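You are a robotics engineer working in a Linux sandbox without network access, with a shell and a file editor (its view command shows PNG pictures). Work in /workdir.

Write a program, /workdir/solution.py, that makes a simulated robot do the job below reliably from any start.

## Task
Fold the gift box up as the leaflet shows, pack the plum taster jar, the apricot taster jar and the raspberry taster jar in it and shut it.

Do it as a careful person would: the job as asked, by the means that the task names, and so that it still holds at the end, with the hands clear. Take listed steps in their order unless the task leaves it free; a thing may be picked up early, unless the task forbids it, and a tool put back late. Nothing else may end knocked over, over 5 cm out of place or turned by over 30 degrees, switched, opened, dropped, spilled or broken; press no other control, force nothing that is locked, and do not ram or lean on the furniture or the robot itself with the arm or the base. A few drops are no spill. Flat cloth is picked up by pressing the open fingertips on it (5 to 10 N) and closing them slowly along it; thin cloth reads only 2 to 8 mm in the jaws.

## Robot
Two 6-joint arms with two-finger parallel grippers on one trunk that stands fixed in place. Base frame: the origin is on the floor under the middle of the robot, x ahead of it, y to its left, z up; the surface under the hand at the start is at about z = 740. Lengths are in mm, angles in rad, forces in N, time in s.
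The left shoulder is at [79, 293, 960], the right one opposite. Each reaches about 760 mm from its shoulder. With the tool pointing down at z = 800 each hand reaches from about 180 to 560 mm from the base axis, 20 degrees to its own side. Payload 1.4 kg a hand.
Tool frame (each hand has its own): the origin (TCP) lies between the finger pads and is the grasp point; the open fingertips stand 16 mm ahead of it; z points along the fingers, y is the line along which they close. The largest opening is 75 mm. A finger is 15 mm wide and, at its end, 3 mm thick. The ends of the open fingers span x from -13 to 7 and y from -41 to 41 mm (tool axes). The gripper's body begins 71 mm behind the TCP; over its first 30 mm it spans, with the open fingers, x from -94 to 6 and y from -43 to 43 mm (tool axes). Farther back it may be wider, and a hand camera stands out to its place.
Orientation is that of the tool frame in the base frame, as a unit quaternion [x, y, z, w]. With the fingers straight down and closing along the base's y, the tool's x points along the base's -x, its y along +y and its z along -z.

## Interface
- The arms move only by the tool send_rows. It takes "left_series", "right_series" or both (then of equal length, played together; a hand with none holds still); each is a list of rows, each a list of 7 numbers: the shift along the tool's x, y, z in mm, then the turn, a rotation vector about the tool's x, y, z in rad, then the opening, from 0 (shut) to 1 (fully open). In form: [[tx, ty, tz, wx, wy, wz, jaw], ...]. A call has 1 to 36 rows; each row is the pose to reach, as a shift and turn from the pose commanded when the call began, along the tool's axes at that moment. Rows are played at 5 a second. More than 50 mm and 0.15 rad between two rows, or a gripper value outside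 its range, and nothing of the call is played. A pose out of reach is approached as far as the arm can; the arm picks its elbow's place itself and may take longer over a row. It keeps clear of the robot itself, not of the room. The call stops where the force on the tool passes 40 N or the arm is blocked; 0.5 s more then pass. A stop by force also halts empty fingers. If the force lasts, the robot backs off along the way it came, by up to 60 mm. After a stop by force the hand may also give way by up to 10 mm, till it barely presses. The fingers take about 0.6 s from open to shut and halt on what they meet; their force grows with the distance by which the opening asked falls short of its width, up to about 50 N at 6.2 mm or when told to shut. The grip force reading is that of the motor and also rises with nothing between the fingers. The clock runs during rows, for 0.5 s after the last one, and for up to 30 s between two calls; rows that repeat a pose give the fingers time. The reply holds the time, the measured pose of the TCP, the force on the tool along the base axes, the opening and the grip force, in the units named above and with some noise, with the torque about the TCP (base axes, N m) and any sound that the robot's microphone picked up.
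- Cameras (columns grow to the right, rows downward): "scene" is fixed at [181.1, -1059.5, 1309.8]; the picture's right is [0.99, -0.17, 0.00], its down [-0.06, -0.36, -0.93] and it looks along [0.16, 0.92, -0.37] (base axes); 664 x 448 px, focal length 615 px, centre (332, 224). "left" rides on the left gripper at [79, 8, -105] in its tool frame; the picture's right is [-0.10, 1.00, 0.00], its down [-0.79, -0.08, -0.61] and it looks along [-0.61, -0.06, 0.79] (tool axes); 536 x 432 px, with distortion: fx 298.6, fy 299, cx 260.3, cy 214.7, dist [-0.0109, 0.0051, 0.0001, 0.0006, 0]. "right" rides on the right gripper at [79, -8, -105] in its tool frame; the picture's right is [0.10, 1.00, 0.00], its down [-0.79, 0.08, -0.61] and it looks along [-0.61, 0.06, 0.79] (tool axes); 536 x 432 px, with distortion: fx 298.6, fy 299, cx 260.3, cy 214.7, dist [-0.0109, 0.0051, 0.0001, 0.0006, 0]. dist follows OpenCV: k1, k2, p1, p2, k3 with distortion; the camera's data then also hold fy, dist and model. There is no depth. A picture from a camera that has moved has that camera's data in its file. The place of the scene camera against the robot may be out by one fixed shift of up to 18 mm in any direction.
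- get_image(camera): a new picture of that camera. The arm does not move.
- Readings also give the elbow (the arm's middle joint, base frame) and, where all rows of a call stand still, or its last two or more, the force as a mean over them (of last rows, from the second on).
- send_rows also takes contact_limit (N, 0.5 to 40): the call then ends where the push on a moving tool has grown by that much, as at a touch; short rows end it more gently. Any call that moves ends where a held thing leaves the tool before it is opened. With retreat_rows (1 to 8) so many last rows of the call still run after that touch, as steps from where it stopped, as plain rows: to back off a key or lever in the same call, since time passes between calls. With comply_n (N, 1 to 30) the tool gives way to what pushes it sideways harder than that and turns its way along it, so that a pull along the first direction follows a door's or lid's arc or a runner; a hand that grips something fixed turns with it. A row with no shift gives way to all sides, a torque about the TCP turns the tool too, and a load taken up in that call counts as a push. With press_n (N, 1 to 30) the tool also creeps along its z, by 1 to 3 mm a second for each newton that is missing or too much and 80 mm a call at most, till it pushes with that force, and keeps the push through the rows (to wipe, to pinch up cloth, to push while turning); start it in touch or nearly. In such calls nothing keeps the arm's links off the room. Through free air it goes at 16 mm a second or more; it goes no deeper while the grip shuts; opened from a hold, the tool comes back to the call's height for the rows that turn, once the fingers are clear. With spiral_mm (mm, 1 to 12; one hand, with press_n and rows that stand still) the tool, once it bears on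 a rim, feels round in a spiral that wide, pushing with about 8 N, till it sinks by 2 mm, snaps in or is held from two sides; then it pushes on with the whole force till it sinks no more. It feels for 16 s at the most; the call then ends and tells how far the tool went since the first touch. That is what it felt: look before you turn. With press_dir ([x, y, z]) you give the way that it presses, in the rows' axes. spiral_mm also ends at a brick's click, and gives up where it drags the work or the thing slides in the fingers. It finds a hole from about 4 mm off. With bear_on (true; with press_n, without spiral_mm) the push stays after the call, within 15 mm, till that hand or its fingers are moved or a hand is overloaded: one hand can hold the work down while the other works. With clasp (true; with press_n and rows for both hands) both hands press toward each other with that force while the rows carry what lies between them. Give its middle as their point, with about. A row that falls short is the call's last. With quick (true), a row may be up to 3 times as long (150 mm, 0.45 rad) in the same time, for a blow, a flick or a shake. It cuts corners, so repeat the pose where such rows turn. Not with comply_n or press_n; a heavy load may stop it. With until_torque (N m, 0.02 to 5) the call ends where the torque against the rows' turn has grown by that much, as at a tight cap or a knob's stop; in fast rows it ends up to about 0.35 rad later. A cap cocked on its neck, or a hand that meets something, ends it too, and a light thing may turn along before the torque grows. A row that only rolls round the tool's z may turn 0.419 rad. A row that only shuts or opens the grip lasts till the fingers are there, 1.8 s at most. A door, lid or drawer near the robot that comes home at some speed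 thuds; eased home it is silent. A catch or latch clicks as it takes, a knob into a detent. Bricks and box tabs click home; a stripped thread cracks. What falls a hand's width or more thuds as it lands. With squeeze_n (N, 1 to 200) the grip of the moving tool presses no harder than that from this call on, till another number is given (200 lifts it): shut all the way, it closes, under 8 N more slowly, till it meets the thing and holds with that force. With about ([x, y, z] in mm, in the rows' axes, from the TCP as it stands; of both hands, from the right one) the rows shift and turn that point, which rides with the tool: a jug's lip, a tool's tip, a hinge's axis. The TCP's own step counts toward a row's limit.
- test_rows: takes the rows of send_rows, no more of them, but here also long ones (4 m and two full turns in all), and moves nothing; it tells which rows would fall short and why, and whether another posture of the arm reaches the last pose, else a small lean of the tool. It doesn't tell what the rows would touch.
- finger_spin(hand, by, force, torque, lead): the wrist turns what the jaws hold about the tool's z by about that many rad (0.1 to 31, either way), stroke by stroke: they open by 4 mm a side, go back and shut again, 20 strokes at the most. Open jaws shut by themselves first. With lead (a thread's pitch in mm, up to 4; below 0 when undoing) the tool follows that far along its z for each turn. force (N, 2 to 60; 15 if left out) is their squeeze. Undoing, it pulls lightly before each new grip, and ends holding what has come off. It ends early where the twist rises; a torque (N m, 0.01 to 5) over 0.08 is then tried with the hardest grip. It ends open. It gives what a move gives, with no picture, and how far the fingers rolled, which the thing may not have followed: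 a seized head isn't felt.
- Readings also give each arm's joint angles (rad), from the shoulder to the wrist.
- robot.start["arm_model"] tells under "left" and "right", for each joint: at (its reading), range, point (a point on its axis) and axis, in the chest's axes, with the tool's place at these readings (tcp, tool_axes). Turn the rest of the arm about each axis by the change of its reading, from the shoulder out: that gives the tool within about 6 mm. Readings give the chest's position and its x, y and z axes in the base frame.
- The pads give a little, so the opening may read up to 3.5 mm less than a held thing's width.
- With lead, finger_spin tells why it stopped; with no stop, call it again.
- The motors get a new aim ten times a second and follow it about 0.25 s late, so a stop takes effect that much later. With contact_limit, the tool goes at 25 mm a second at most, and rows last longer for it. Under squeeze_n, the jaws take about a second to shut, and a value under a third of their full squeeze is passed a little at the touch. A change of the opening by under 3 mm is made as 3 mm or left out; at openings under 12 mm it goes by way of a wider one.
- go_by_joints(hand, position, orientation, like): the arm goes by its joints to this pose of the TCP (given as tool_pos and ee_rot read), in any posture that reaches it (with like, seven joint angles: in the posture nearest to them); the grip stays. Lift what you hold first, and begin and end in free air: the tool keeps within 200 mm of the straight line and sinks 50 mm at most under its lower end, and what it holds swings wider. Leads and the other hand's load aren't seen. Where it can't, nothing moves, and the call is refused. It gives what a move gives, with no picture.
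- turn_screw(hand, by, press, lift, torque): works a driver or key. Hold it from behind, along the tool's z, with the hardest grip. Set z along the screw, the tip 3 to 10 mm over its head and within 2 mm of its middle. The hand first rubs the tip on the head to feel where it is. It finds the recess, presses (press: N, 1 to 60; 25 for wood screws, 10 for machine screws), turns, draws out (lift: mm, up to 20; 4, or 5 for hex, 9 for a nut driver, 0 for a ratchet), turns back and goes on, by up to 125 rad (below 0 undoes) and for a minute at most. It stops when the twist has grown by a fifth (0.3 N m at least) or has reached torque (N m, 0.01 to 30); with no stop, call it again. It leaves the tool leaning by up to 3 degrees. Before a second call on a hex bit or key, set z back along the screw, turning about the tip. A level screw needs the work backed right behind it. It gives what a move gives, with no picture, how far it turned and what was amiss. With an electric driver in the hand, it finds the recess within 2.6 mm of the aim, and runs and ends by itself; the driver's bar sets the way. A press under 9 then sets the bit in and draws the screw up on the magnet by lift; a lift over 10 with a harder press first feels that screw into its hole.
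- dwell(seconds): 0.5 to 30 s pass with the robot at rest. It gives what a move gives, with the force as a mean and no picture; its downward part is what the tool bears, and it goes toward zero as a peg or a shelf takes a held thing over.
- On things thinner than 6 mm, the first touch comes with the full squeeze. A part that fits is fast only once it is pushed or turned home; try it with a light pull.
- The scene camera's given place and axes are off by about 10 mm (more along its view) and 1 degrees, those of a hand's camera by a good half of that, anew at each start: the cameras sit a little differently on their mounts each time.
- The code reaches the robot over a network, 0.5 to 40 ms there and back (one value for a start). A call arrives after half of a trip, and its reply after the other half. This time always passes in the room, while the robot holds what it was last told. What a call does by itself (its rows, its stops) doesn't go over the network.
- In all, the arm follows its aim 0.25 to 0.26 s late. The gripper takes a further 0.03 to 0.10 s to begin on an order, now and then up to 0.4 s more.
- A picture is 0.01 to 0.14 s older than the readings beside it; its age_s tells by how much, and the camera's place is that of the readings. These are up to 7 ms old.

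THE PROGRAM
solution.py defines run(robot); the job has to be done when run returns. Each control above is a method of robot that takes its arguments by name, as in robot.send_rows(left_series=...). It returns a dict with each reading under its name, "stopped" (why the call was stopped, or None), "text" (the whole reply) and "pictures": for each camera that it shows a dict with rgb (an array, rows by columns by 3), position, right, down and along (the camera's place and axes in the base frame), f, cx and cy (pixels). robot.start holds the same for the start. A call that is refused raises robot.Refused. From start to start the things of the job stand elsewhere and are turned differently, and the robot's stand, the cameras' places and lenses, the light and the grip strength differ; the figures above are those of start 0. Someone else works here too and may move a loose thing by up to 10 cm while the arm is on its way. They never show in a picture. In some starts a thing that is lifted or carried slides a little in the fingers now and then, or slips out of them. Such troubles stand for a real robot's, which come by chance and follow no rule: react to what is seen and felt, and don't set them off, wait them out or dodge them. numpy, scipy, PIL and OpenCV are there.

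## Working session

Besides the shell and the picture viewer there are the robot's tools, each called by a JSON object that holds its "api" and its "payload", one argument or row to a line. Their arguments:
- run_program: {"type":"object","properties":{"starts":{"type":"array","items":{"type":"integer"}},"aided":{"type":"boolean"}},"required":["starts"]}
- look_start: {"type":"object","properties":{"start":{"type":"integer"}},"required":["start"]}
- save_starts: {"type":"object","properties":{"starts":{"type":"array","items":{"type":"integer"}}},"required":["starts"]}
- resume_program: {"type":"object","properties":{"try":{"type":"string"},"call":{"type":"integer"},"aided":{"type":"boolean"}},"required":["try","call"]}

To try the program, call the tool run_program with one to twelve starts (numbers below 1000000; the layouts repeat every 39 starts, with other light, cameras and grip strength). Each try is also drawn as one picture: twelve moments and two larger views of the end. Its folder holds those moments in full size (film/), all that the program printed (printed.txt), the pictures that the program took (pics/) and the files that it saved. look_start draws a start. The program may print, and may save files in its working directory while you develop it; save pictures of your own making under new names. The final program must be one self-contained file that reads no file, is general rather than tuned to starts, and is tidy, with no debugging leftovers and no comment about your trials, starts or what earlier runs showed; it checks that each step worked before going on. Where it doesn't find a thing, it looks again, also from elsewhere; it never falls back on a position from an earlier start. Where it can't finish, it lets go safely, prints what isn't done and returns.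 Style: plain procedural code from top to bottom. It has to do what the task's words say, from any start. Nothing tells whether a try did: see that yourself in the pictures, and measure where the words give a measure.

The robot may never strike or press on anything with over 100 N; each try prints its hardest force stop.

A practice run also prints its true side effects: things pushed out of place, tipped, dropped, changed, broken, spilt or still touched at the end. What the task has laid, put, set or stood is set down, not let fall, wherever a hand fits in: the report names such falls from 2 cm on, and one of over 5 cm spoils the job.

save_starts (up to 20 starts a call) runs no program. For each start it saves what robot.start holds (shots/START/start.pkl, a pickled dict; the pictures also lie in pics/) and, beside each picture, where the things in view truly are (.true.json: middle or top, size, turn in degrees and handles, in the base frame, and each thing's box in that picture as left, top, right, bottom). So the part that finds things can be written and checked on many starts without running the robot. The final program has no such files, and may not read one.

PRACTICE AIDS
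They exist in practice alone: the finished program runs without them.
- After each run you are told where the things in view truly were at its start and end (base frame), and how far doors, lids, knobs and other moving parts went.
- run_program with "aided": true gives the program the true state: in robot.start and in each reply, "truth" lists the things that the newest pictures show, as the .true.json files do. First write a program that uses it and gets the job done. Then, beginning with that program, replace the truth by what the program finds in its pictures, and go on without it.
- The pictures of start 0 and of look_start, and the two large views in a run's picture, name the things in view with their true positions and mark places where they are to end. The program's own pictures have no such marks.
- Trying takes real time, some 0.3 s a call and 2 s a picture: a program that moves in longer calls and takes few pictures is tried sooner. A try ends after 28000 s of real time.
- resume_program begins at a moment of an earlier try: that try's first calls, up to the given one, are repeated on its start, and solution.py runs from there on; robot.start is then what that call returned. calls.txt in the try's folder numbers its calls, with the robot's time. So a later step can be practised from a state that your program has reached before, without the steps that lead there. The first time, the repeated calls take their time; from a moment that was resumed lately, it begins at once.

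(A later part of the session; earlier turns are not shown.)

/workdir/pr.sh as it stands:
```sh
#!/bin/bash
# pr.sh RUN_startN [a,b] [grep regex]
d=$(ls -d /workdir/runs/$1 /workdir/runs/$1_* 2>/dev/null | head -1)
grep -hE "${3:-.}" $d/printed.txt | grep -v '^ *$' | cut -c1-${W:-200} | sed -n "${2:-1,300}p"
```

```bash
cd /workdir; cp -r src bak/src089; python3 sm.py 089 | grep -v "The box is" | cut -c1-330 | sed 's/|find_ever#0 //'; ./pr.sh 089_start60 | head -40 | cut -c1-200
```

```text
== 089_start41 |clear_the#10 Pr Pl Pl |place_bla#54 d d d |raise_lon#83 pr pr pl lll fbwl ffwr |centre_bo#169 cbl |fold_ears#178 pl pr lfse rfse dwir |fold_side#234 rrs rrs rlwt lrs lrs llwt |pack_jars#316 cbl pl Pl pl Pl pr Pr |fold_wing#379 fwhr fwhl |shut_box#399 slr
     end t=829 real=1237 box=[408 -15 -90] pjar=[386 18 761] ajar=[426 -18 761] rjar=[391 -53 761] front=89 tuck=88 back=90 lid=91 ro=90 lo=90 rw=90 lw=90
== 089_start54 |clear_the#10 Pl Pr Pl |place_bla#54 d d d |raise_lon#84 pl pr llr fbwr ffwl |centre_bo#160 cbr cbr |fold_ears#178 pl pr lfse rfse dwir |fold_side#234 rrs rrs rlwt lrs lrs llwt |pack_jars#316 pl Pl! pl Pl r Pl pl Pl pr Pr |fold_wing#398 fwhr fwhl |shut_box#418 slr
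     #56 STOP row 18 (left hand): the force on the tool passed its limit at 40 N (t
     end t=854 real=1328 box=[432 -19 -87] pjar=[408 16 761] ajar=[448 -18 761] rjar=[415 -55 761] front=90 tuck=88 back=90 lid=91 lo=90 ro=91 rw=90 lw=90
== 089_start55 |clear_the#10 Pl Pr Pl |place_bla#54 d d d |raise_lon#83 pr pr pl lll fbwl ffwr |centre_bo#169 cbl |fold_ears#178 pl pr lfse rfse dwir dwir |fold_side#242 rrs rrs rlwt lrs lrs llwt |pack_jars#322 cbl pl Pl pl Pl pr Pr! pr Pr |fold_wing#401 fwhr fwhl |shut_box#421 slr
     end t=872 real=1361 box=[407 -12 -92] pjar=[387 23 761] ajar=[421 -5 761] rjar=[390 -44 761] front=90 tuck=89 back=90 lid=91 ro=89 rw=90 lo=90 lw=90
== 089_start57 |clear_the#10 Pl Pl |place_bla#41 d d |raise_lon#60 pr pl lll fbwl ffwr |centre_bo#136 cbl cbl |fold_ears#154 pl pr lfse rfse dwir |fold_side#207 rrs rrs rlwt lrs lrs llwt |pack_jars#281 pl Pl r Pl pl Pl pr Pr |fold_wing#347 fwhr fwhl |shut_box#367 slr
     end t=770 real=1204 box=[431 -13 -88] pjar=[408 20 761] ajar=[447 -14 761] rjar=[415 -49 761] front=90 tuck=88 back=90 lid=91 ro=90 lo=90 rw=90 lw=90
== 089_start59 |clear_the#10 Pl Pl |place_bla#45 d d d |raise_lon#75 pl pl pr llr fbwr ffwl |centre_bo#161 cbr |fold_ears#170 pl pr lfse rfse dwir |fold_side#223 rrs rrs rlwt lrs lrs llwt |pack_jars#297 cbr pl Pl pl Pl pr Pr |fold_wing#360 fwhr fwhl |shut_box#380 slr
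     end t=794 real=1200 box=[414 -7 -90] pjar=[399 28 761] ajar=[430 -9 761] rjar=[396 -43 761] front=89 tuck=88 back=90 lid=91 lo=90 ro=90 rw=90 lw=90
== 089_start60 |clear_the#10 Pr Pl Pl! Pl! Pl! Pl! Pl! Pl!
     Not done: finding the three jars and setting them aside, placing the blank, raising the front and back walls, turning the box, folding the ears in, ro
     end t=8 real=246 box=[384 -79 -86] pjar=[522 431 758] ajar=[637 168 758] rjar=[515 -426 758]
== 089_start62 |clear_the#10 Pl Pr Pl |place_bla#54 d d |raise_lon#71 pl pl pr llr fbwr ffwl |centre_bo#157 cbr |fold_ears#166 pl pr lfse rfse dwir |fold_side#219 rrs rrs rlwt lrs lrs llwt |pack_jars#299 cbl pl Pl r Pl pl Pl pr Pr |fold_wing#374 fwhr fwhl |shut_box#394 slr
     end t=824 real=1229 box=[416 -15 -91] pjar=[400 20 761] ajar=[432 -17 761] rjar=[393 -49 761] front=89 tuck=88 back=90 lid=91 lo=90 ro=90 rw=90 lw=90
== 089_start63 |clear_the#10 Pr Pl Pl |place_bla#54 d d |raise_lon#73 pl pr llr fbwr ffwl |centre_bo#149 cbr |fold_ears#158 pl pr lfse rfse dwir |fold_side#214 rrs rrs rlwt lrs lrs llwt |pack_jars#302 pl Pl pl Pl pr Pr |fold_wing#356 fwhr fwhl |shut_box#376 slr
     end t=765 real=1232 box=[423 -13 -92] pjar=[403 21 761] ajar=[438 -17 761] rjar=[402 -51 761] front=90 tuck=89 back=90 lid=91 lo=90 ro=90 rw=90 lw=90
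== 089_start65 |clear_the#10 Pr Pl Pl |place_bla#54 d d |raise_lon#72 pl pl pr llr fbwr ffwl |centre_bo#158 cbr |fold_ears#167 pl pr lfse rfse dwir |fold_side#224 rrs rrs rlwt lrs lrs llwt |pack_jars#301 pl Pl pl Pl pr Pr |fold_wing#355 fwhr fwhl |shut_box#375 slr
     end t=776 real=1247 box=[417 6 -91] pjar=[398 42 761] ajar=[431 5 761] rjar=[394 -29 761] front=89 tuck=88 back=90 lid=91 lo=90 rw=90 ro=90 lw=90
== 089_start66 |clear_the#10 Pl Pr Pl |place_bla#54 d d |raise_lon#73 pr pl lll fbwl ffwr |centre_bo#149 cbl cbl |fold_ears#167 pl pr lfse rfse dwir |fold_side#220 rrs rrs rlwt lrs lrs llwt |pack_jars#303 pl Pl r Pl pl Pl pr Pr |fold_wing#369 fwhr fwhl |shut_box#389 slr
     end t=804 real=1250 box=[428 -6 -90] pjar=[406 29 761] ajar=[441 -8 761] rjar=[406 -42 761] front=89 tuck=88 back=90 lid=91 ro=90 lo=90 rw=90 lw=90
== 089_start67 |clear_the#10 Pl Pl Pr |place_bla#54 d d d |raise_lon#85 pl pr llr fbwr ffwl |centre_bo#161 cbr |fold_ears#170 pl pr lfse rfse dwir dwir |fold_side#237 rrs rrs rlwt lrs lrs HALT lrs llwt |pack_jars#330 pl Pl pl Pl pr Pr |fold_wing#384 fwhr fwhl |shut_box#404 slr
     #290 STOP row 9 (left hand): the force on the tool passed its limit at 40 N (th
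     end t=842 real=1249 box=[429 -5 -87] pjar=[406 27 761] ajar=[444 -6 761] rjar=[407 -44 761] front=90 tuck=88 back=90 lid=91 lo=89 rw=90 ro=90 lw=90
== 089_start69 |clear_the#10 Pl Pr Pl |place_bla#54 d d |raise_lon#76 pr pl lll fbwl ffwr |centre_bo#152 cbl |fold_ears#161 pl pr lfse rfse dwir |fold_side#214 rrs rrs rlwt lrs lrs llwt |pack_jars#288 cbr pl Pl pl Pl pr Pr |fold_wing#355 fwhr fwhl |shut_box#375 slr
     end t=770 real=1230 box=[414 -14 -90] pjar=[395 22 761] ajar=[429 -14 761] rjar=[395 -48 761] front=90 tuck=88 back=90 lid=91 ro=90 lo=90 rw=90 lw=90
#0 === find_everything t=0 real=0 box=[384 -79 -86] pjar=[507 150 758] ajar=[637 168 758] rjar=[512 -241 758]
#10 seen 549 de[0.9 7.1 -0.7] GROSS |
#10 === clear_the_room t=8 real=12
#14 jars [510 -240]e2 [635 160]e8 [510 160]e10
#17 jar [513 -234 740] [510 -240 740]
#19 picked r tip[169 113 34] err[0 -2 -1] op42 rjar=[512 -240 759]t1
#20 carried r tip[356 103 34] err[1 -2 1] op42 rjar=[515 -426 759]t1
#27 jars [640 165]e4 [510 160]e10 [515 -425]e1 rjar=[515 -426 758]
#30 jar [496 161 740] [510 160 740]
#32 picked l tip[-226 123 35] err[1 1 0] op42 pjar=[507 149 759]
#33 carried l tip[-486 152 35] err[-2 -2 2] op42 pjar=[522 431 759]
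#52 jars [525 435]e5 [640 165]e4 [515 -420]e6 pjar=[522 431 758]
#55 jar [597 177 740] [640 165 740]
#57 jar [590 188 740] [597 177 740]
#59 picked l tip[-248 217 35] err[1 0 0] op0
#77 jars [525 435]e5 [635 165]e4 [515 -420]e6
#80 jar [598 177 740] [635 165 740]
#82 jar [582 191 740] [598 177 740]
#84 jar [587 190 740] [582 191 740]
#86 picked l tip[-252 217 37] err[-1 3 2] op0
#104 jars [525 440]e9 [635 165]e4 [515 -420]e6
#107 jar [599 177 740] [635 165 740]
#109 jar [591 184 740] [599 177 740]
#111 picked l tip[-243 220 37] err[2 2 2] op0
#129 jars [525 435]e5 [635 165]e4 [515 -420]e6
#132 jar [597 178 740] [635 165 740]
#134 jar [583 184 740] [597 178 740]
#136 picked l tip[-244 211 37] err[0 1 2] op0
#154 jars [530 440]e12 [635 165]e4 [515 -420]e6
#157 jar [600 177 740] [635 165 740]
#159 jar [585 184 740] [600 177 740]
#161 picked l tip[-244 212 36] err[1 0 1] op0
#167 jars [635 165]e4 [515 -425]e1 [530 455]e25
#170 jar [598 177 740] [635 165 740]
#172 jar [590 184 740] [598 177 740]
#174 picked l tip[-244 218 36] err[1 1 1] op0
Not done: finding the three jars and setting them aside, placing the blank, raising the front and back walls, turning the box, folding the ears in, rolling the side walls over, packing the jars, foldi
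#177 end real=246
```

```bash
cd /workdir; ls; cat src/c_see.py
```

```text
__pycache__
bak
belief.sh
dev
dry.py
dry2.py
dry3.py
ident.pkl
lid.sh
m0.png
m12.png
m24.png
m36.png
mk
mk2
mkfinal.py
mont.py
pics
pr.sh
runs
shots
sm.py
solution.py
src
start0
state.sh
summ.py
t.png


# ---------------------------------------------------------------- seeing

def lens(picture):
    return dict(C=V(*picture['position']), R=V(picture['right'], picture['down'], picture['along']).T,
                f=V(picture['f'], picture.get('fy', picture['f'])), c=V(picture['cx'], picture['cy']),
                d=V(*picture.get('dist', np.zeros(5))))


def project(cam, P):
    q = (P - cam['C']) @ cam['R']
    x, y = q[..., 0] / np.maximum(q[..., 2], 5), q[..., 1] / np.maximum(q[..., 2], 5)
    k1, k2, p1, p2, k3 = cam['d']
    r = np.minimum(x * x + y * y, 3)
    g = 1 + r * (k1 + r * (k2 + r * k3))
    u = np.stack([x * g + 2 * p1 * x * y + p2 * (r + 2 * x * x), y * g + p1 * (r + 2 * y * y) + 2 * p2 * x * y], -1)
    return np.clip(u * cam['f'] + cam['c'], -4000, 4000)


def sample(image, u, outside=0):
    w = u.reshape(-1, u.shape[-2], 2).astype(np.float32)
    out = cv2.remap(image, w[..., 0], w[..., 1], cv2.INTER_LINEAR, borderMode=cv2.BORDER_CONSTANT, borderValue=outside)
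    return out.reshape(u.shape[:-1] + image.shape[2:])


def normals(cam, P, T):
    u = project(cam, P)
    t = unit(project(cam, P + T) - u)
    return u, np.stack([t[:, 1], -t[:, 0]], 1)


def find_steps(level, inside, outside, u, n, reach):
    """Along each normal, the offset at which a run of `inside` pixels turns into one of `outside` pixels."""
    s = np.arange(-reach - 4, reach + 4.1, .5)
    L, A, B = (sample(image, u[:, None] + n[:, None] * s[:, None]) for image in (level, inside, outside))
    k, rows = np.arange(8, len(s) - 8), np.arange(len(u))
    fits = (A[:, k - 4] + A[:, k - 6] + A[:, k - 8]) * (B[:, k + 4] + B[:, k + 6] + B[:, k + 8]) > 4.5
    score = fits * np.maximum(L[:, k - 2] - L[:, k + 2], 0) * (1 - .4 * np.abs(s[k]) / reach)
    near = k[score.argmax(1)][:, None] + np.arange(-4, 5)
    w = np.maximum(L[rows[:, None], near - 1] - L[rows[:, None], near + 1], 0) ** 2 + 1e-9
    return (w * s[near]).sum(1) / w.sum(1), score.max(1) > 0


def solve(residual, x, prior, cov, free, scale):
    """A robust Gauss-Newton step on the free values of x; gives x, its covariance and the residuals."""
    r0 = residual(x)
    J = np.zeros((len(r0), len(x)))
    for i in free:
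        J[:, i] = (residual(x + 1e-5 * (np.arange(len(x)) == i)) - r0) / 1e-5
    root = np.linalg.cholesky(cov)
    A, r, r0 = J @ root, r0, r0 + J @ (prior - x)
    for _ in range(4):
        w = 1 / (scale ** 2 + r * r)
        inverse = np.linalg.inv(A.T @ (A * w[:, None]) + np.eye(len(x)))
        u = -inverse @ (A.T @ (w * r0))
        r = r0 + A @ u
    return prior + root @ u, root @ inverse @ root.T, r


def finger_outline(gap):
    g, P, T = gap / 2, [], []
    back = V((2, g + 27.5, -50), (2, g + 19.1, -30), (2, g + 10, -9.5), (2, g + 7.7, 2), (2, g + 5.6, 13))
    end = V((3.3, g + 3.4, 16.6), (3.3, g + 1, 16.6))
    pad = V((1, g, 13.6), (-6.2, g, 12.7), (-16.7, g, .9), (-21.4, g, -5.3), (-31.7, g, -20.5))
    for line, step in ((back, 3), (end, .4), (pad, 2.5)):
        p, t = along(line, step)
        P += [p, p * [1, -1, 1]]
        T += [-t, t * [1, -1, 1]]
    return np.vstack(P), np.vstack(T)


def fit_mount(picture, p, R, gap):
    """A hand camera's place in the tool frame: as given, and as the outline of the open fingers shows it."""
    cam = lens(picture)
    cam.update(C=(cam['C'] - p) @ R, R=R.T @ cam['R'])

    def moved(v):
        return dict(cam, C=cam['C'] + v[:3], R=turn(v[3:]) @ cam['R'])

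    light = cv2.GaussianBlur(picture['rgb'].max(2).astype(np.float32), (0, 0), .8)
    P, T = finger_outline(gap)
    n = normals(cam, P, T)[1][::3]
    shifts = np.stack(np.meshgrid(*[np.arange(-21, 22, 1.5)] * 3), -1).reshape(-1, 1, 3)
    u = project(cam, P[::3] - shifts)
    contrast = sample(np.log(light + 5), u + 4 * n, 0) - sample(np.log(light + 5), u - 4 * n, 9)
    v = np.r_[shifts[np.clip(contrast, -.3, .6).mean(1).argmax(), 0], 0, 0, 0]
    u, n = normals(moved(v), P, T)
    limit = np.sqrt(np.median(sample(light, u[None] + 5 * n)) * np.median(sample(light, u[None] - 5 * n)))
    dark = (light < limit).astype(np.float32)
    for reach in (6, 3, 2):
        u, n = normals(moved(v), P, T)
        s, good = find_steps(-light, dark, 1 - dark, u, n, reach)
        seen = u + n * s[:, None]
        v = solve(lambda w: ((project(moved(w), P) - seen) * n).sum(1)[good], v, np.zeros(6),
                  np.diag([900] * 3 + [4e-5] * 3), range(6), reach / 2)[0]
    return cam, moved(v)


def colours(rgb):
    """Which pixels are card and which table, judged against the table's green in this picture."""
    image = cv2.GaussianBlur(rgb.astype(np.float32), (0, 0), 1.) + 3
    a, b = np.log(image[..., 0] / image[..., 1]), np.log(image[..., 2] / image[..., 1])
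    lit = image[..., 1] > 28
    green, brown = lit & (a - .35 * b < .045) & (a + b < -.15), lit & (a - .35 * b > .25)
    if green.mean() > .03:
        a0, b0 = np.median(a[green]), np.median(b[green])
    elif brown.any():
        a0, b0 = np.median(a[brown]) - .36, np.median(b[brown]) + .19
    else:
        a0, b0 = -.12, -.24
    a, b = a - a0, b - b0
    table = lit & (a < .12) & (a > -.15) & (np.abs(b) < .14) & (a + b < .17)
    card = lit & (a > .24) & (a < .62) & (b < -.08) & (b > -.5)
    jam = cv2.blur(np.float32(a + np.maximum(b, 0) > .42), (5, 5))
    return dict(level=image[..., 0] - image[..., 1] * np.exp(a0 + .18), card=card.astype(np.float32),
                table=table.astype(np.float32), jam=jam, tint=np.float32(np.dstack([a * jam, b * jam])))
< truncated lines 223-255 >
    mask = np.zeros((shape[0] * 2, shape[1] * 2), np.uint8)
    for name, (R, t) in frames.items():
        a, b = (np.round(project(cam, (OUTLINES[name] + z * UP) @ R.T + t) * 8 + 2).astype(np.int32) for z in (0, 3))
        for polygon in [a, b] + [np.array([a[i], a[i + 1], b[i + 1], b[i]]) for i in range(len(a) - 1)]:
            cv2.fillPoly(mask, [polygon], 1, shift=2)
    return mask


def silhouette(cam, angles, shape):
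    """The rims' points on the box's silhouette: place on the blank, pixel, outward normal and panel."""
    frames = folded(angles)
    mask, out = card_mask(cam, frames, shape), []
    for i, (name, (R, t)) in enumerate(frames.items()):
        P, T = RIMS[name]
        u, n = normals(cam, P @ R.T + t, T @ R.T)
        n *= np.sign(((project(cam, (P + np.cross(T, UP)) @ R.T + t) - u) * n).sum(1))[:, None]
        top = project(cam, (P + 3 * UP) @ R.T + t)
        upper = ((top - u) * n).sum(1) > 0
        P, u = P + np.outer(upper, 3 * UP), np.where(upper[:, None], top, u)
        covered = sample(mask, np.array([u + 2 * n, u + 4 * n]) * 2 + .5, 1).any(0)
        ahead = (P @ R.T + t - cam['C']) @ cam['R'][:, 2] > 25
        out.append(np.c_[P, u, n, np.full(len(P), i)][ahead & ~covered])
    out = np.vstack(out)
    return out[:, :3], out[:, 3:5], out[:, 5:7], out[:, 7].astype(int)


def rim_errors(view, x, P, owner, seen, n):
    R, t = (np.array(part)[owner] for part in zip(*folded(x[FOLDS]).values()))
    return ((project(camera_on_box(view, x), np.einsum('nij,nj->ni', R, P) + t) - seen) * n).sum(1)


def fit_box(views, x, reaches):
    """Moves the belief, beginning at x, till the box's silhouette lies on the card's edges; counts the points that do."""
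    free = np.concatenate([BOX, FOLDS] + [ERRORS[view['camera']] for view in views])
    for view in views:
        if view['camera'] in HANDS:
            loosen(ERRORS[view['camera']][15:], PLAY, 0)
    for reach in reaches:
        edges = []
        for view in views:
            P, u, n, owner = silhouette(camera_on_box(view, x), x[FOLDS], view['card'].shape)
            if len(P):
                s, good = find_steps(view['level'], view['card'], view['table'], u, n, reach)
                edges.append((view, P[good], owner[good], (u + n * s[:, None])[good], n[good]))
        if sum(len(edge[1]) for edge in edges) < 15:
            return 0
        x, cov, r = solve(lambda y: np.concatenate([rim_errors(view, y, *edge) for view, *edge in edges]),
                          x, S['x'], S['cov'], free, max(reach / 3, 1.5))
    S['x'], S['cov'] = x, cov
    return int((np.abs(r) < 1.5).sum())


def evidence(view):
    """At half size, what each pixel costs if the box covers it: table speaks against it, card over the table for it."""
    cam = camera_of(view, S['x'])
    v, u = np.mgrid[:view['card'].shape[0]:2, :view['card'].shape[1]:2]
    rays = np.dstack([(np.dstack([u, v]) - cam['c']) / cam['f'], np.ones(u.shape)]) @ cam['R'].T
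    hit = cam['C'] + rays * ((TABLE - cam['C'][2]) / np.minimum(rays[..., 2:], -1e-3))
    over_table = (hit[..., 0] > S['near']) & (hit[..., 0] < S['far']) & (np.abs(hit[..., 1]) < 750)
    return cam, 1.5 * view['table'][::2, ::2] - view['card'][::2, ::2] * over_table


def misfit(proofs, x):
    panels = [(OUTLINES[name] + 1.5 * UP) @ R.T + t for name, (R, t) in folded(x[FOLDS]).items()]
    corners, ends = np.vstack(panels) @ rz(x[2]).T + V(x[0], x[1], TABLE), np.cumsum([len(panel) for panel in panels])
    cost = 0
    for cam, price in proofs:
        mask = np.zeros(price.shape, np.uint8)
        for polygon in np.split(np.round(project(cam, corners) * 2).astype(np.int32), ends[:-1]):
            cv2.fillPoly(mask, [polygon], 1, shift=2)
        cost += price[mask > 0].sum()
    return cost


def match_pose(proofs, x, step):
    """Shifts and turns the box in ever smaller steps to where it covers card and no table."""
    best = misfit(proofs, x)
    while step > 1.5:
        trials = [x + sign * size * (np.arange(len(x)) == i) for i, size in enumerate((step, step, step / 2.5)) for sign in (-1, 1)]
        costs = [misfit(proofs, trial) for trial in trials]
        if min(costs) < best:
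            x, best = trials[np.argmin(costs)], min(costs)
        else:
            step /= 2
    return x


def match_fold(proofs, x, name):
    """Tries all angles of a crease; where the pictures do not tell, it stays near the believed one."""
    changes = np.arange(-120, 121, 4)
    changes = changes[(fold(name) + changes > -25) & (fold(name) + changes < 135)]
    trials = [np.where(np.arange(len(x)) == FOLD[name], fold(name) + change, x) for change in changes]
    doubt = (18 if name in ('front', 'back') else 6) * np.sqrt(np.abs(changes))
    return trials[np.argmin([misfit(proofs, trial) for trial in trials] + doubt)]


def calibrate_by(view):
    """Learns from one view of the flat blank, whose camera may still be far off."""
    return fit_box([view], match_pose([evidence(view)], S['x'], 16), (20, 12, 6, 3, 2))


def find_blank(views):
    proofs = [evidence(view) for view in views]
    starts = [np.r_[V(400, 0) - (rz(yaw) @ HUB)[:2], yaw, S['x'][3:]] for yaw in range(0, 360, 30)]
    best = min((match_pose(proofs, x, 48) for x in starts), key=lambda x: misfit(proofs, x))
    loosen(BOX, V(25, 25, 5), best[BOX])
    return sum(calibrate_by(view) for view in views)


def find_box(views, expected):
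    """Finds the box's pose and all its angles; `expected` has the angles that the last step should have left."""
    for name, angle in expected.items():
        S['x'][FOLD[name]] = angle
    proofs, x = [evidence(view) for view in views], S['x']
    for step in (24, 4):
        x = match_pose(proofs, x, step)
        for name in expected:
            x = match_fold(proofs, x, name)
    loosen(BOX, V(6, 6, 3), x[BOX])
    for name, i in FOLD.items():
        loosen(i, 7 if name in expected else 3 if abs(x[i]) > 4 and name not in S['latched'] else .7, S['latched'].get(name, x[i]))
    return fit_box(views, S['x'], (10, 6, 3, 2))


def grid(centre, half, step):
    x, y = np.mgrid[-half[0]:half[0] + 1:step, -half[1]:half[1] + 1:step]
    return np.dstack([x + centre[0], y + centre[1], np.full(x.shape, TABLE)])


ROOM = grid((500, 0), (400, 700), 5)


def cell(points):
    index = np.round((points[..., :2] - ROOM[0, 0, :2]) / 5).astype(int)
    return np.clip(index[..., 0], 0, ROOM.shape[0] - 1), np.clip(index[..., 1], 0, ROOM.shape[1] - 1)


def map_table(views, blank=True):
    """Finds the table's near edge and how far each place of it lies from what stands at its back."""
    free = np.uint8(sum(sample(view['table'], project(camera_of(view, S['x']), ROOM)) for view in views) > .5)
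    free = cv2.morphologyEx(free, cv2.MORPH_OPEN, np.ones((3, 3)))
    S['near'], S['far'] = ROOM[np.argmax(free.mean(1) > .12), 0, 0], 700
    if blank:
        for outline in OUTLINES.values():
            cv2.fillPoly(free, [np.int32(cell(V(*[on_box(*point) for point in outline]))).T[:, ::-1].copy()], 1)
        free = cv2.morphologyEx(free, cv2.MORPH_CLOSE, np.ones((15, 15)))
        S['free'], blocked = free, (free == 0) & (ROOM[..., 0] > 480) & (np.abs(ROOM[..., 1]) < 300)
        blocked[-1] = True
        S['room'], S['far'] = 5 * cv2.distanceTransform(np.uint8(~blocked), cv2.DIST_L2, 5), ROOM[blocked][:, 0].min()


def jar_scores(views, places):
    """How well a jar fits at each place of a grid: neither table nor box where it would stand, and these all round it."""
    step = places[1, 0, 0] - places[0, 0, 0]
    r = np.linalg.norm(grid((0, 0), (30, 30), step)[..., :2], axis=2)
    disc, ring, score = np.float32(r < 21 - step / 2), np.float32((r > 22 + step / 2) & (r <= 30)), 0
    for view in views:
        cam = camera_of(view, S['x'])
        box = card_mask(camera_on_box(view, S['x']), folded(S['x'][FOLDS]), view['card'].shape)[::2, ::2]
        box = np.float32(cv2.dilate(box, np.ones((7, 7))))
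        ground = np.maximum(view['table'], view['card'] * box)
        behind = (np.linalg.norm(places - cam['C'], axis=2) > norm(on_box(0, 0, 0) - cam['C'])) & (fold('back') > 45)
        cuts = [project(cam, places + z * UP) for z in (2, 19, 36)]

        def share(image, shape, hides):
            seen = sum(sample(image, u) - hides * sample(image * box, u) for u in cuts) / 3
            return cv2.filter2D(np.float32(seen), -1, shape / shape.sum())

        thing, jam, bare = (share(image, disc, behind) for image in (1 - ground, view['jam'] * (1 - ground), ground))
        score = score + thing * share(ground, ring, 0) * np.minimum(3 * jam, 1) - bare / 2
    return score


def peaks(score, places, least, apart):
    """Up to three places that score more than `least` and lie so far apart, the best first."""
    found = []
    while score.max() > least and len(found) < 3:
        found.append(places.reshape(-1, 3)[score.argmax()])
        score = score * (np.linalg.norm(places - found[-1], axis=2) > apart)
    return found


def find_jars(rounds, least):
    """The places where jars seem to stand in any of these rounds of views; the table's rim and places found vacant count less."""
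    weight = (np.abs(in_box(ROOM)) > V(120, 76, 1)).any(2) & (ROOM[..., 0] > S['near'] + 10) & (S['room'] > 15)
    weight = weight * (.5 + .5 * cv2.erode(S['free'], np.ones((9, 9)), borderValue=0))
    for place in S['vacant']:
        weight = weight * np.where(np.linalg.norm(ROOM - place, axis=2) < 90, .6, 1)
    return peaks(np.max([jar_scores(views, ROOM) for views in rounds], axis=0) * weight, ROOM, least, 60)


def kind_of(jar, views):
    """Which of the jars this is, by the hue of its cap in the views that show it."""
    cap, around = grid(jar, (12, 12), 3) + JAR_HEIGHT * UP, grid(jar, (30, 30), 5)
    a, b = sum(sample(view['tint'], project(camera_of(view, S['x']), cap)).sum((0, 1)) * max(jar_scores([view], around)[6, 6], 0)
               for view in views)
    return min(CAP_HUES, key=lambda kind: abs(wrap(np.degrees(np.arctan2(b, a)) - CAP_HUES[kind])))


def cap_scores(view, places):
    """How well the checked cap of an upright jar fits over each place of a millimetre grid."""
    blue = sample(view['rgb'][..., 2].astype(np.float32), project(camera_of(view, S['x']), places + JAR_HEIGHT * UP))
    xx, xy, yy = (cv2.Sobel(cv2.GaussianBlur(np.log(blue + 15), (0, 0), 1.1), -1, i, 2 - i) for i in (2, 1, 0))
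    white_spots = np.clip(-(xx + yy) / 2 - np.hypot((xx - yy) / 2, xy), 0, .4) / .4
    r = np.linalg.norm(grid((0, 0), (25, 25), 1)[..., :2], axis=2)
    disc, ring = np.float32(r < 20), np.float32((r > 20) & (r < 25))
    return cv2.filter2D(white_spots, -1, disc / disc.sum() - .3 * ring / ring.sum())


def find_jar_near(view, place):
    places = grid(place, (150, 150), 1)
    jars = peaks(cap_scores(view, places) * (S['room'][cell(places)] > 15), places, .06, 40)
    return min(jars, key=lambda jar: norm(jar - place), default=None)


def jars_in_box(views):
    """The places, in the box's frame, of the jars that the hands' cameras see standing in it."""
    places = grid((0, 0), (95, 60), 1) * LEVEL
    score = np.mean([cap_scores(view, on_box(0, 0, 3) + places @ box_axes().T) for view in views if view['camera'] in HANDS], axis=0)
    return peaks(score * (np.abs(places) < V(72, 36, 1)).all(2), places, .045, 38)


def viewpoint(hand, number):
    """Poses from which a hand's camera sees the box; the other hand can be at its own of the same number."""
    ahead, out, z, yaw, lean = ((-72, 180, 215, -66, 13), (-120, 150, 190, -35, 10), (0, 190, 190, -90, 8))[number % 3]
    centre = V(np.clip(S['x'][0], 370, 430), np.clip(S['x'][1], -60, 60), TABLE)
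    return to(centre + V(ahead, out * SIDE[hand], z), rz(yaw * SIDE[hand]) @ tool(0, lean), 75, ZERO, TIP, v=45)


def pictures_from(waypoints):
    move({hand: [waypoints[hand], to()] for hand in HANDS})
    return [snap(camera) for camera in ('scene', *HANDS)]


def go_to_rest():
    """After a stop the commanded poses are known only roughly; going by the joints sets them anew."""
    move({hand: [rest(hand)] for hand in HANDS})
    for hand in HANDS if S['adrift'] else ():
        swing(hand, rest(hand)['P'], DOWN)
    S['adrift'] = False


def survey(expected={}):
    """Looks at the box with all three cameras, from other places if it does not show well."""
    belief = S['x'], S['cov']
    for number in range(3):
        S['x'], S['cov'] = map(np.copy, belief)
        S['views'] = pictures_from({hand: viewpoint(hand, number) for hand in HANDS})
        if find_box(S['views'], expected) > 200:
            return go_to_rest()
    raise Lost


def attempt(action, *args, expect={}):
    """Does one thing to the box, withdraws if that is halted, and looks at the outcome; tells whether it ran to its end."""
    halted = False
    try:
        action(*args)
    except Halted:
        halted = True
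        withdraw()
    survey(expect() if callable(expect) else expect)
    return not halted


def pictures_of_table(number):
    pitch, yaw, out = ((25, 0, 330), (-4, 0, 330), (12, 25, 320), (8, -20, 300))[number]
    return pictures_from({hand: to(V(290 + pitch, out * SIDE[hand], 940 + pitch), rz(yaw * SIDE[hand]) @ tool(0, pitch), 75, ZERO, TIP, v=45)
                          for hand in HANDS})


def jars_on_table(count):
    """The likeliest places of so many jars, in the order of packing; it looks from elsewhere as long as one is in doubt."""
    rounds = []
    for number in range(4):
        rounds.append(pictures_of_table(number))
        if len(find_jars(rounds, .48)) >= count:
            break
    return sorted(find_jars(rounds, .27)[:count], key=lambda jar: list(CAP_HUES).index(kind_of(jar, sum(rounds, []))))


def find_everything():
    """Finds the blank and the free table, and learns the cameras' and the arms' errors on the way."""
    views = [view_of(camera, S['robot'].start['pictures'][camera]) for camera in ('scene', *HANDS)]
    for hand in HANDS:
        swing(hand, rest(hand)['P'], DOWN)
    for number in range(3):
        views += pictures_of_table(number)
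        map_table(views, False)
        if find_blank(views[-6:]) > 300:
            views += pictures_from({hand: viewpoint(hand, 0) for hand in HANDS})
            found = find_box(views[-3:], {}) > 100
            map_table(views)
            return found
    return False


def calibrate():
    """Each hand looks at the flat blank in several postures, which tells the errors of its joints."""
    for hand in HANDS:
        s, hub = SIDE[hand], on_box(*HUB)
        for offset, R in [(V(-20, s * 90, 170), tool(0, 10, 0)), (V(20, s * 30, 110), tool(-s * 90, 15, -s * 25)),
                          (V(-40, s * 130, 100), tool(s * 15, 0, s * 15)), (V(30, s * 20, 70), tool(-s * 30, 30, 0))]:
            move({hand: [to(hub + offset, R, v=45), to()]})
            calibrate_by(snap(hand))
        move({hand: [to(hub + V(0, s * 100, 190), tool(0, 20), v=45), rest(hand)]})
```

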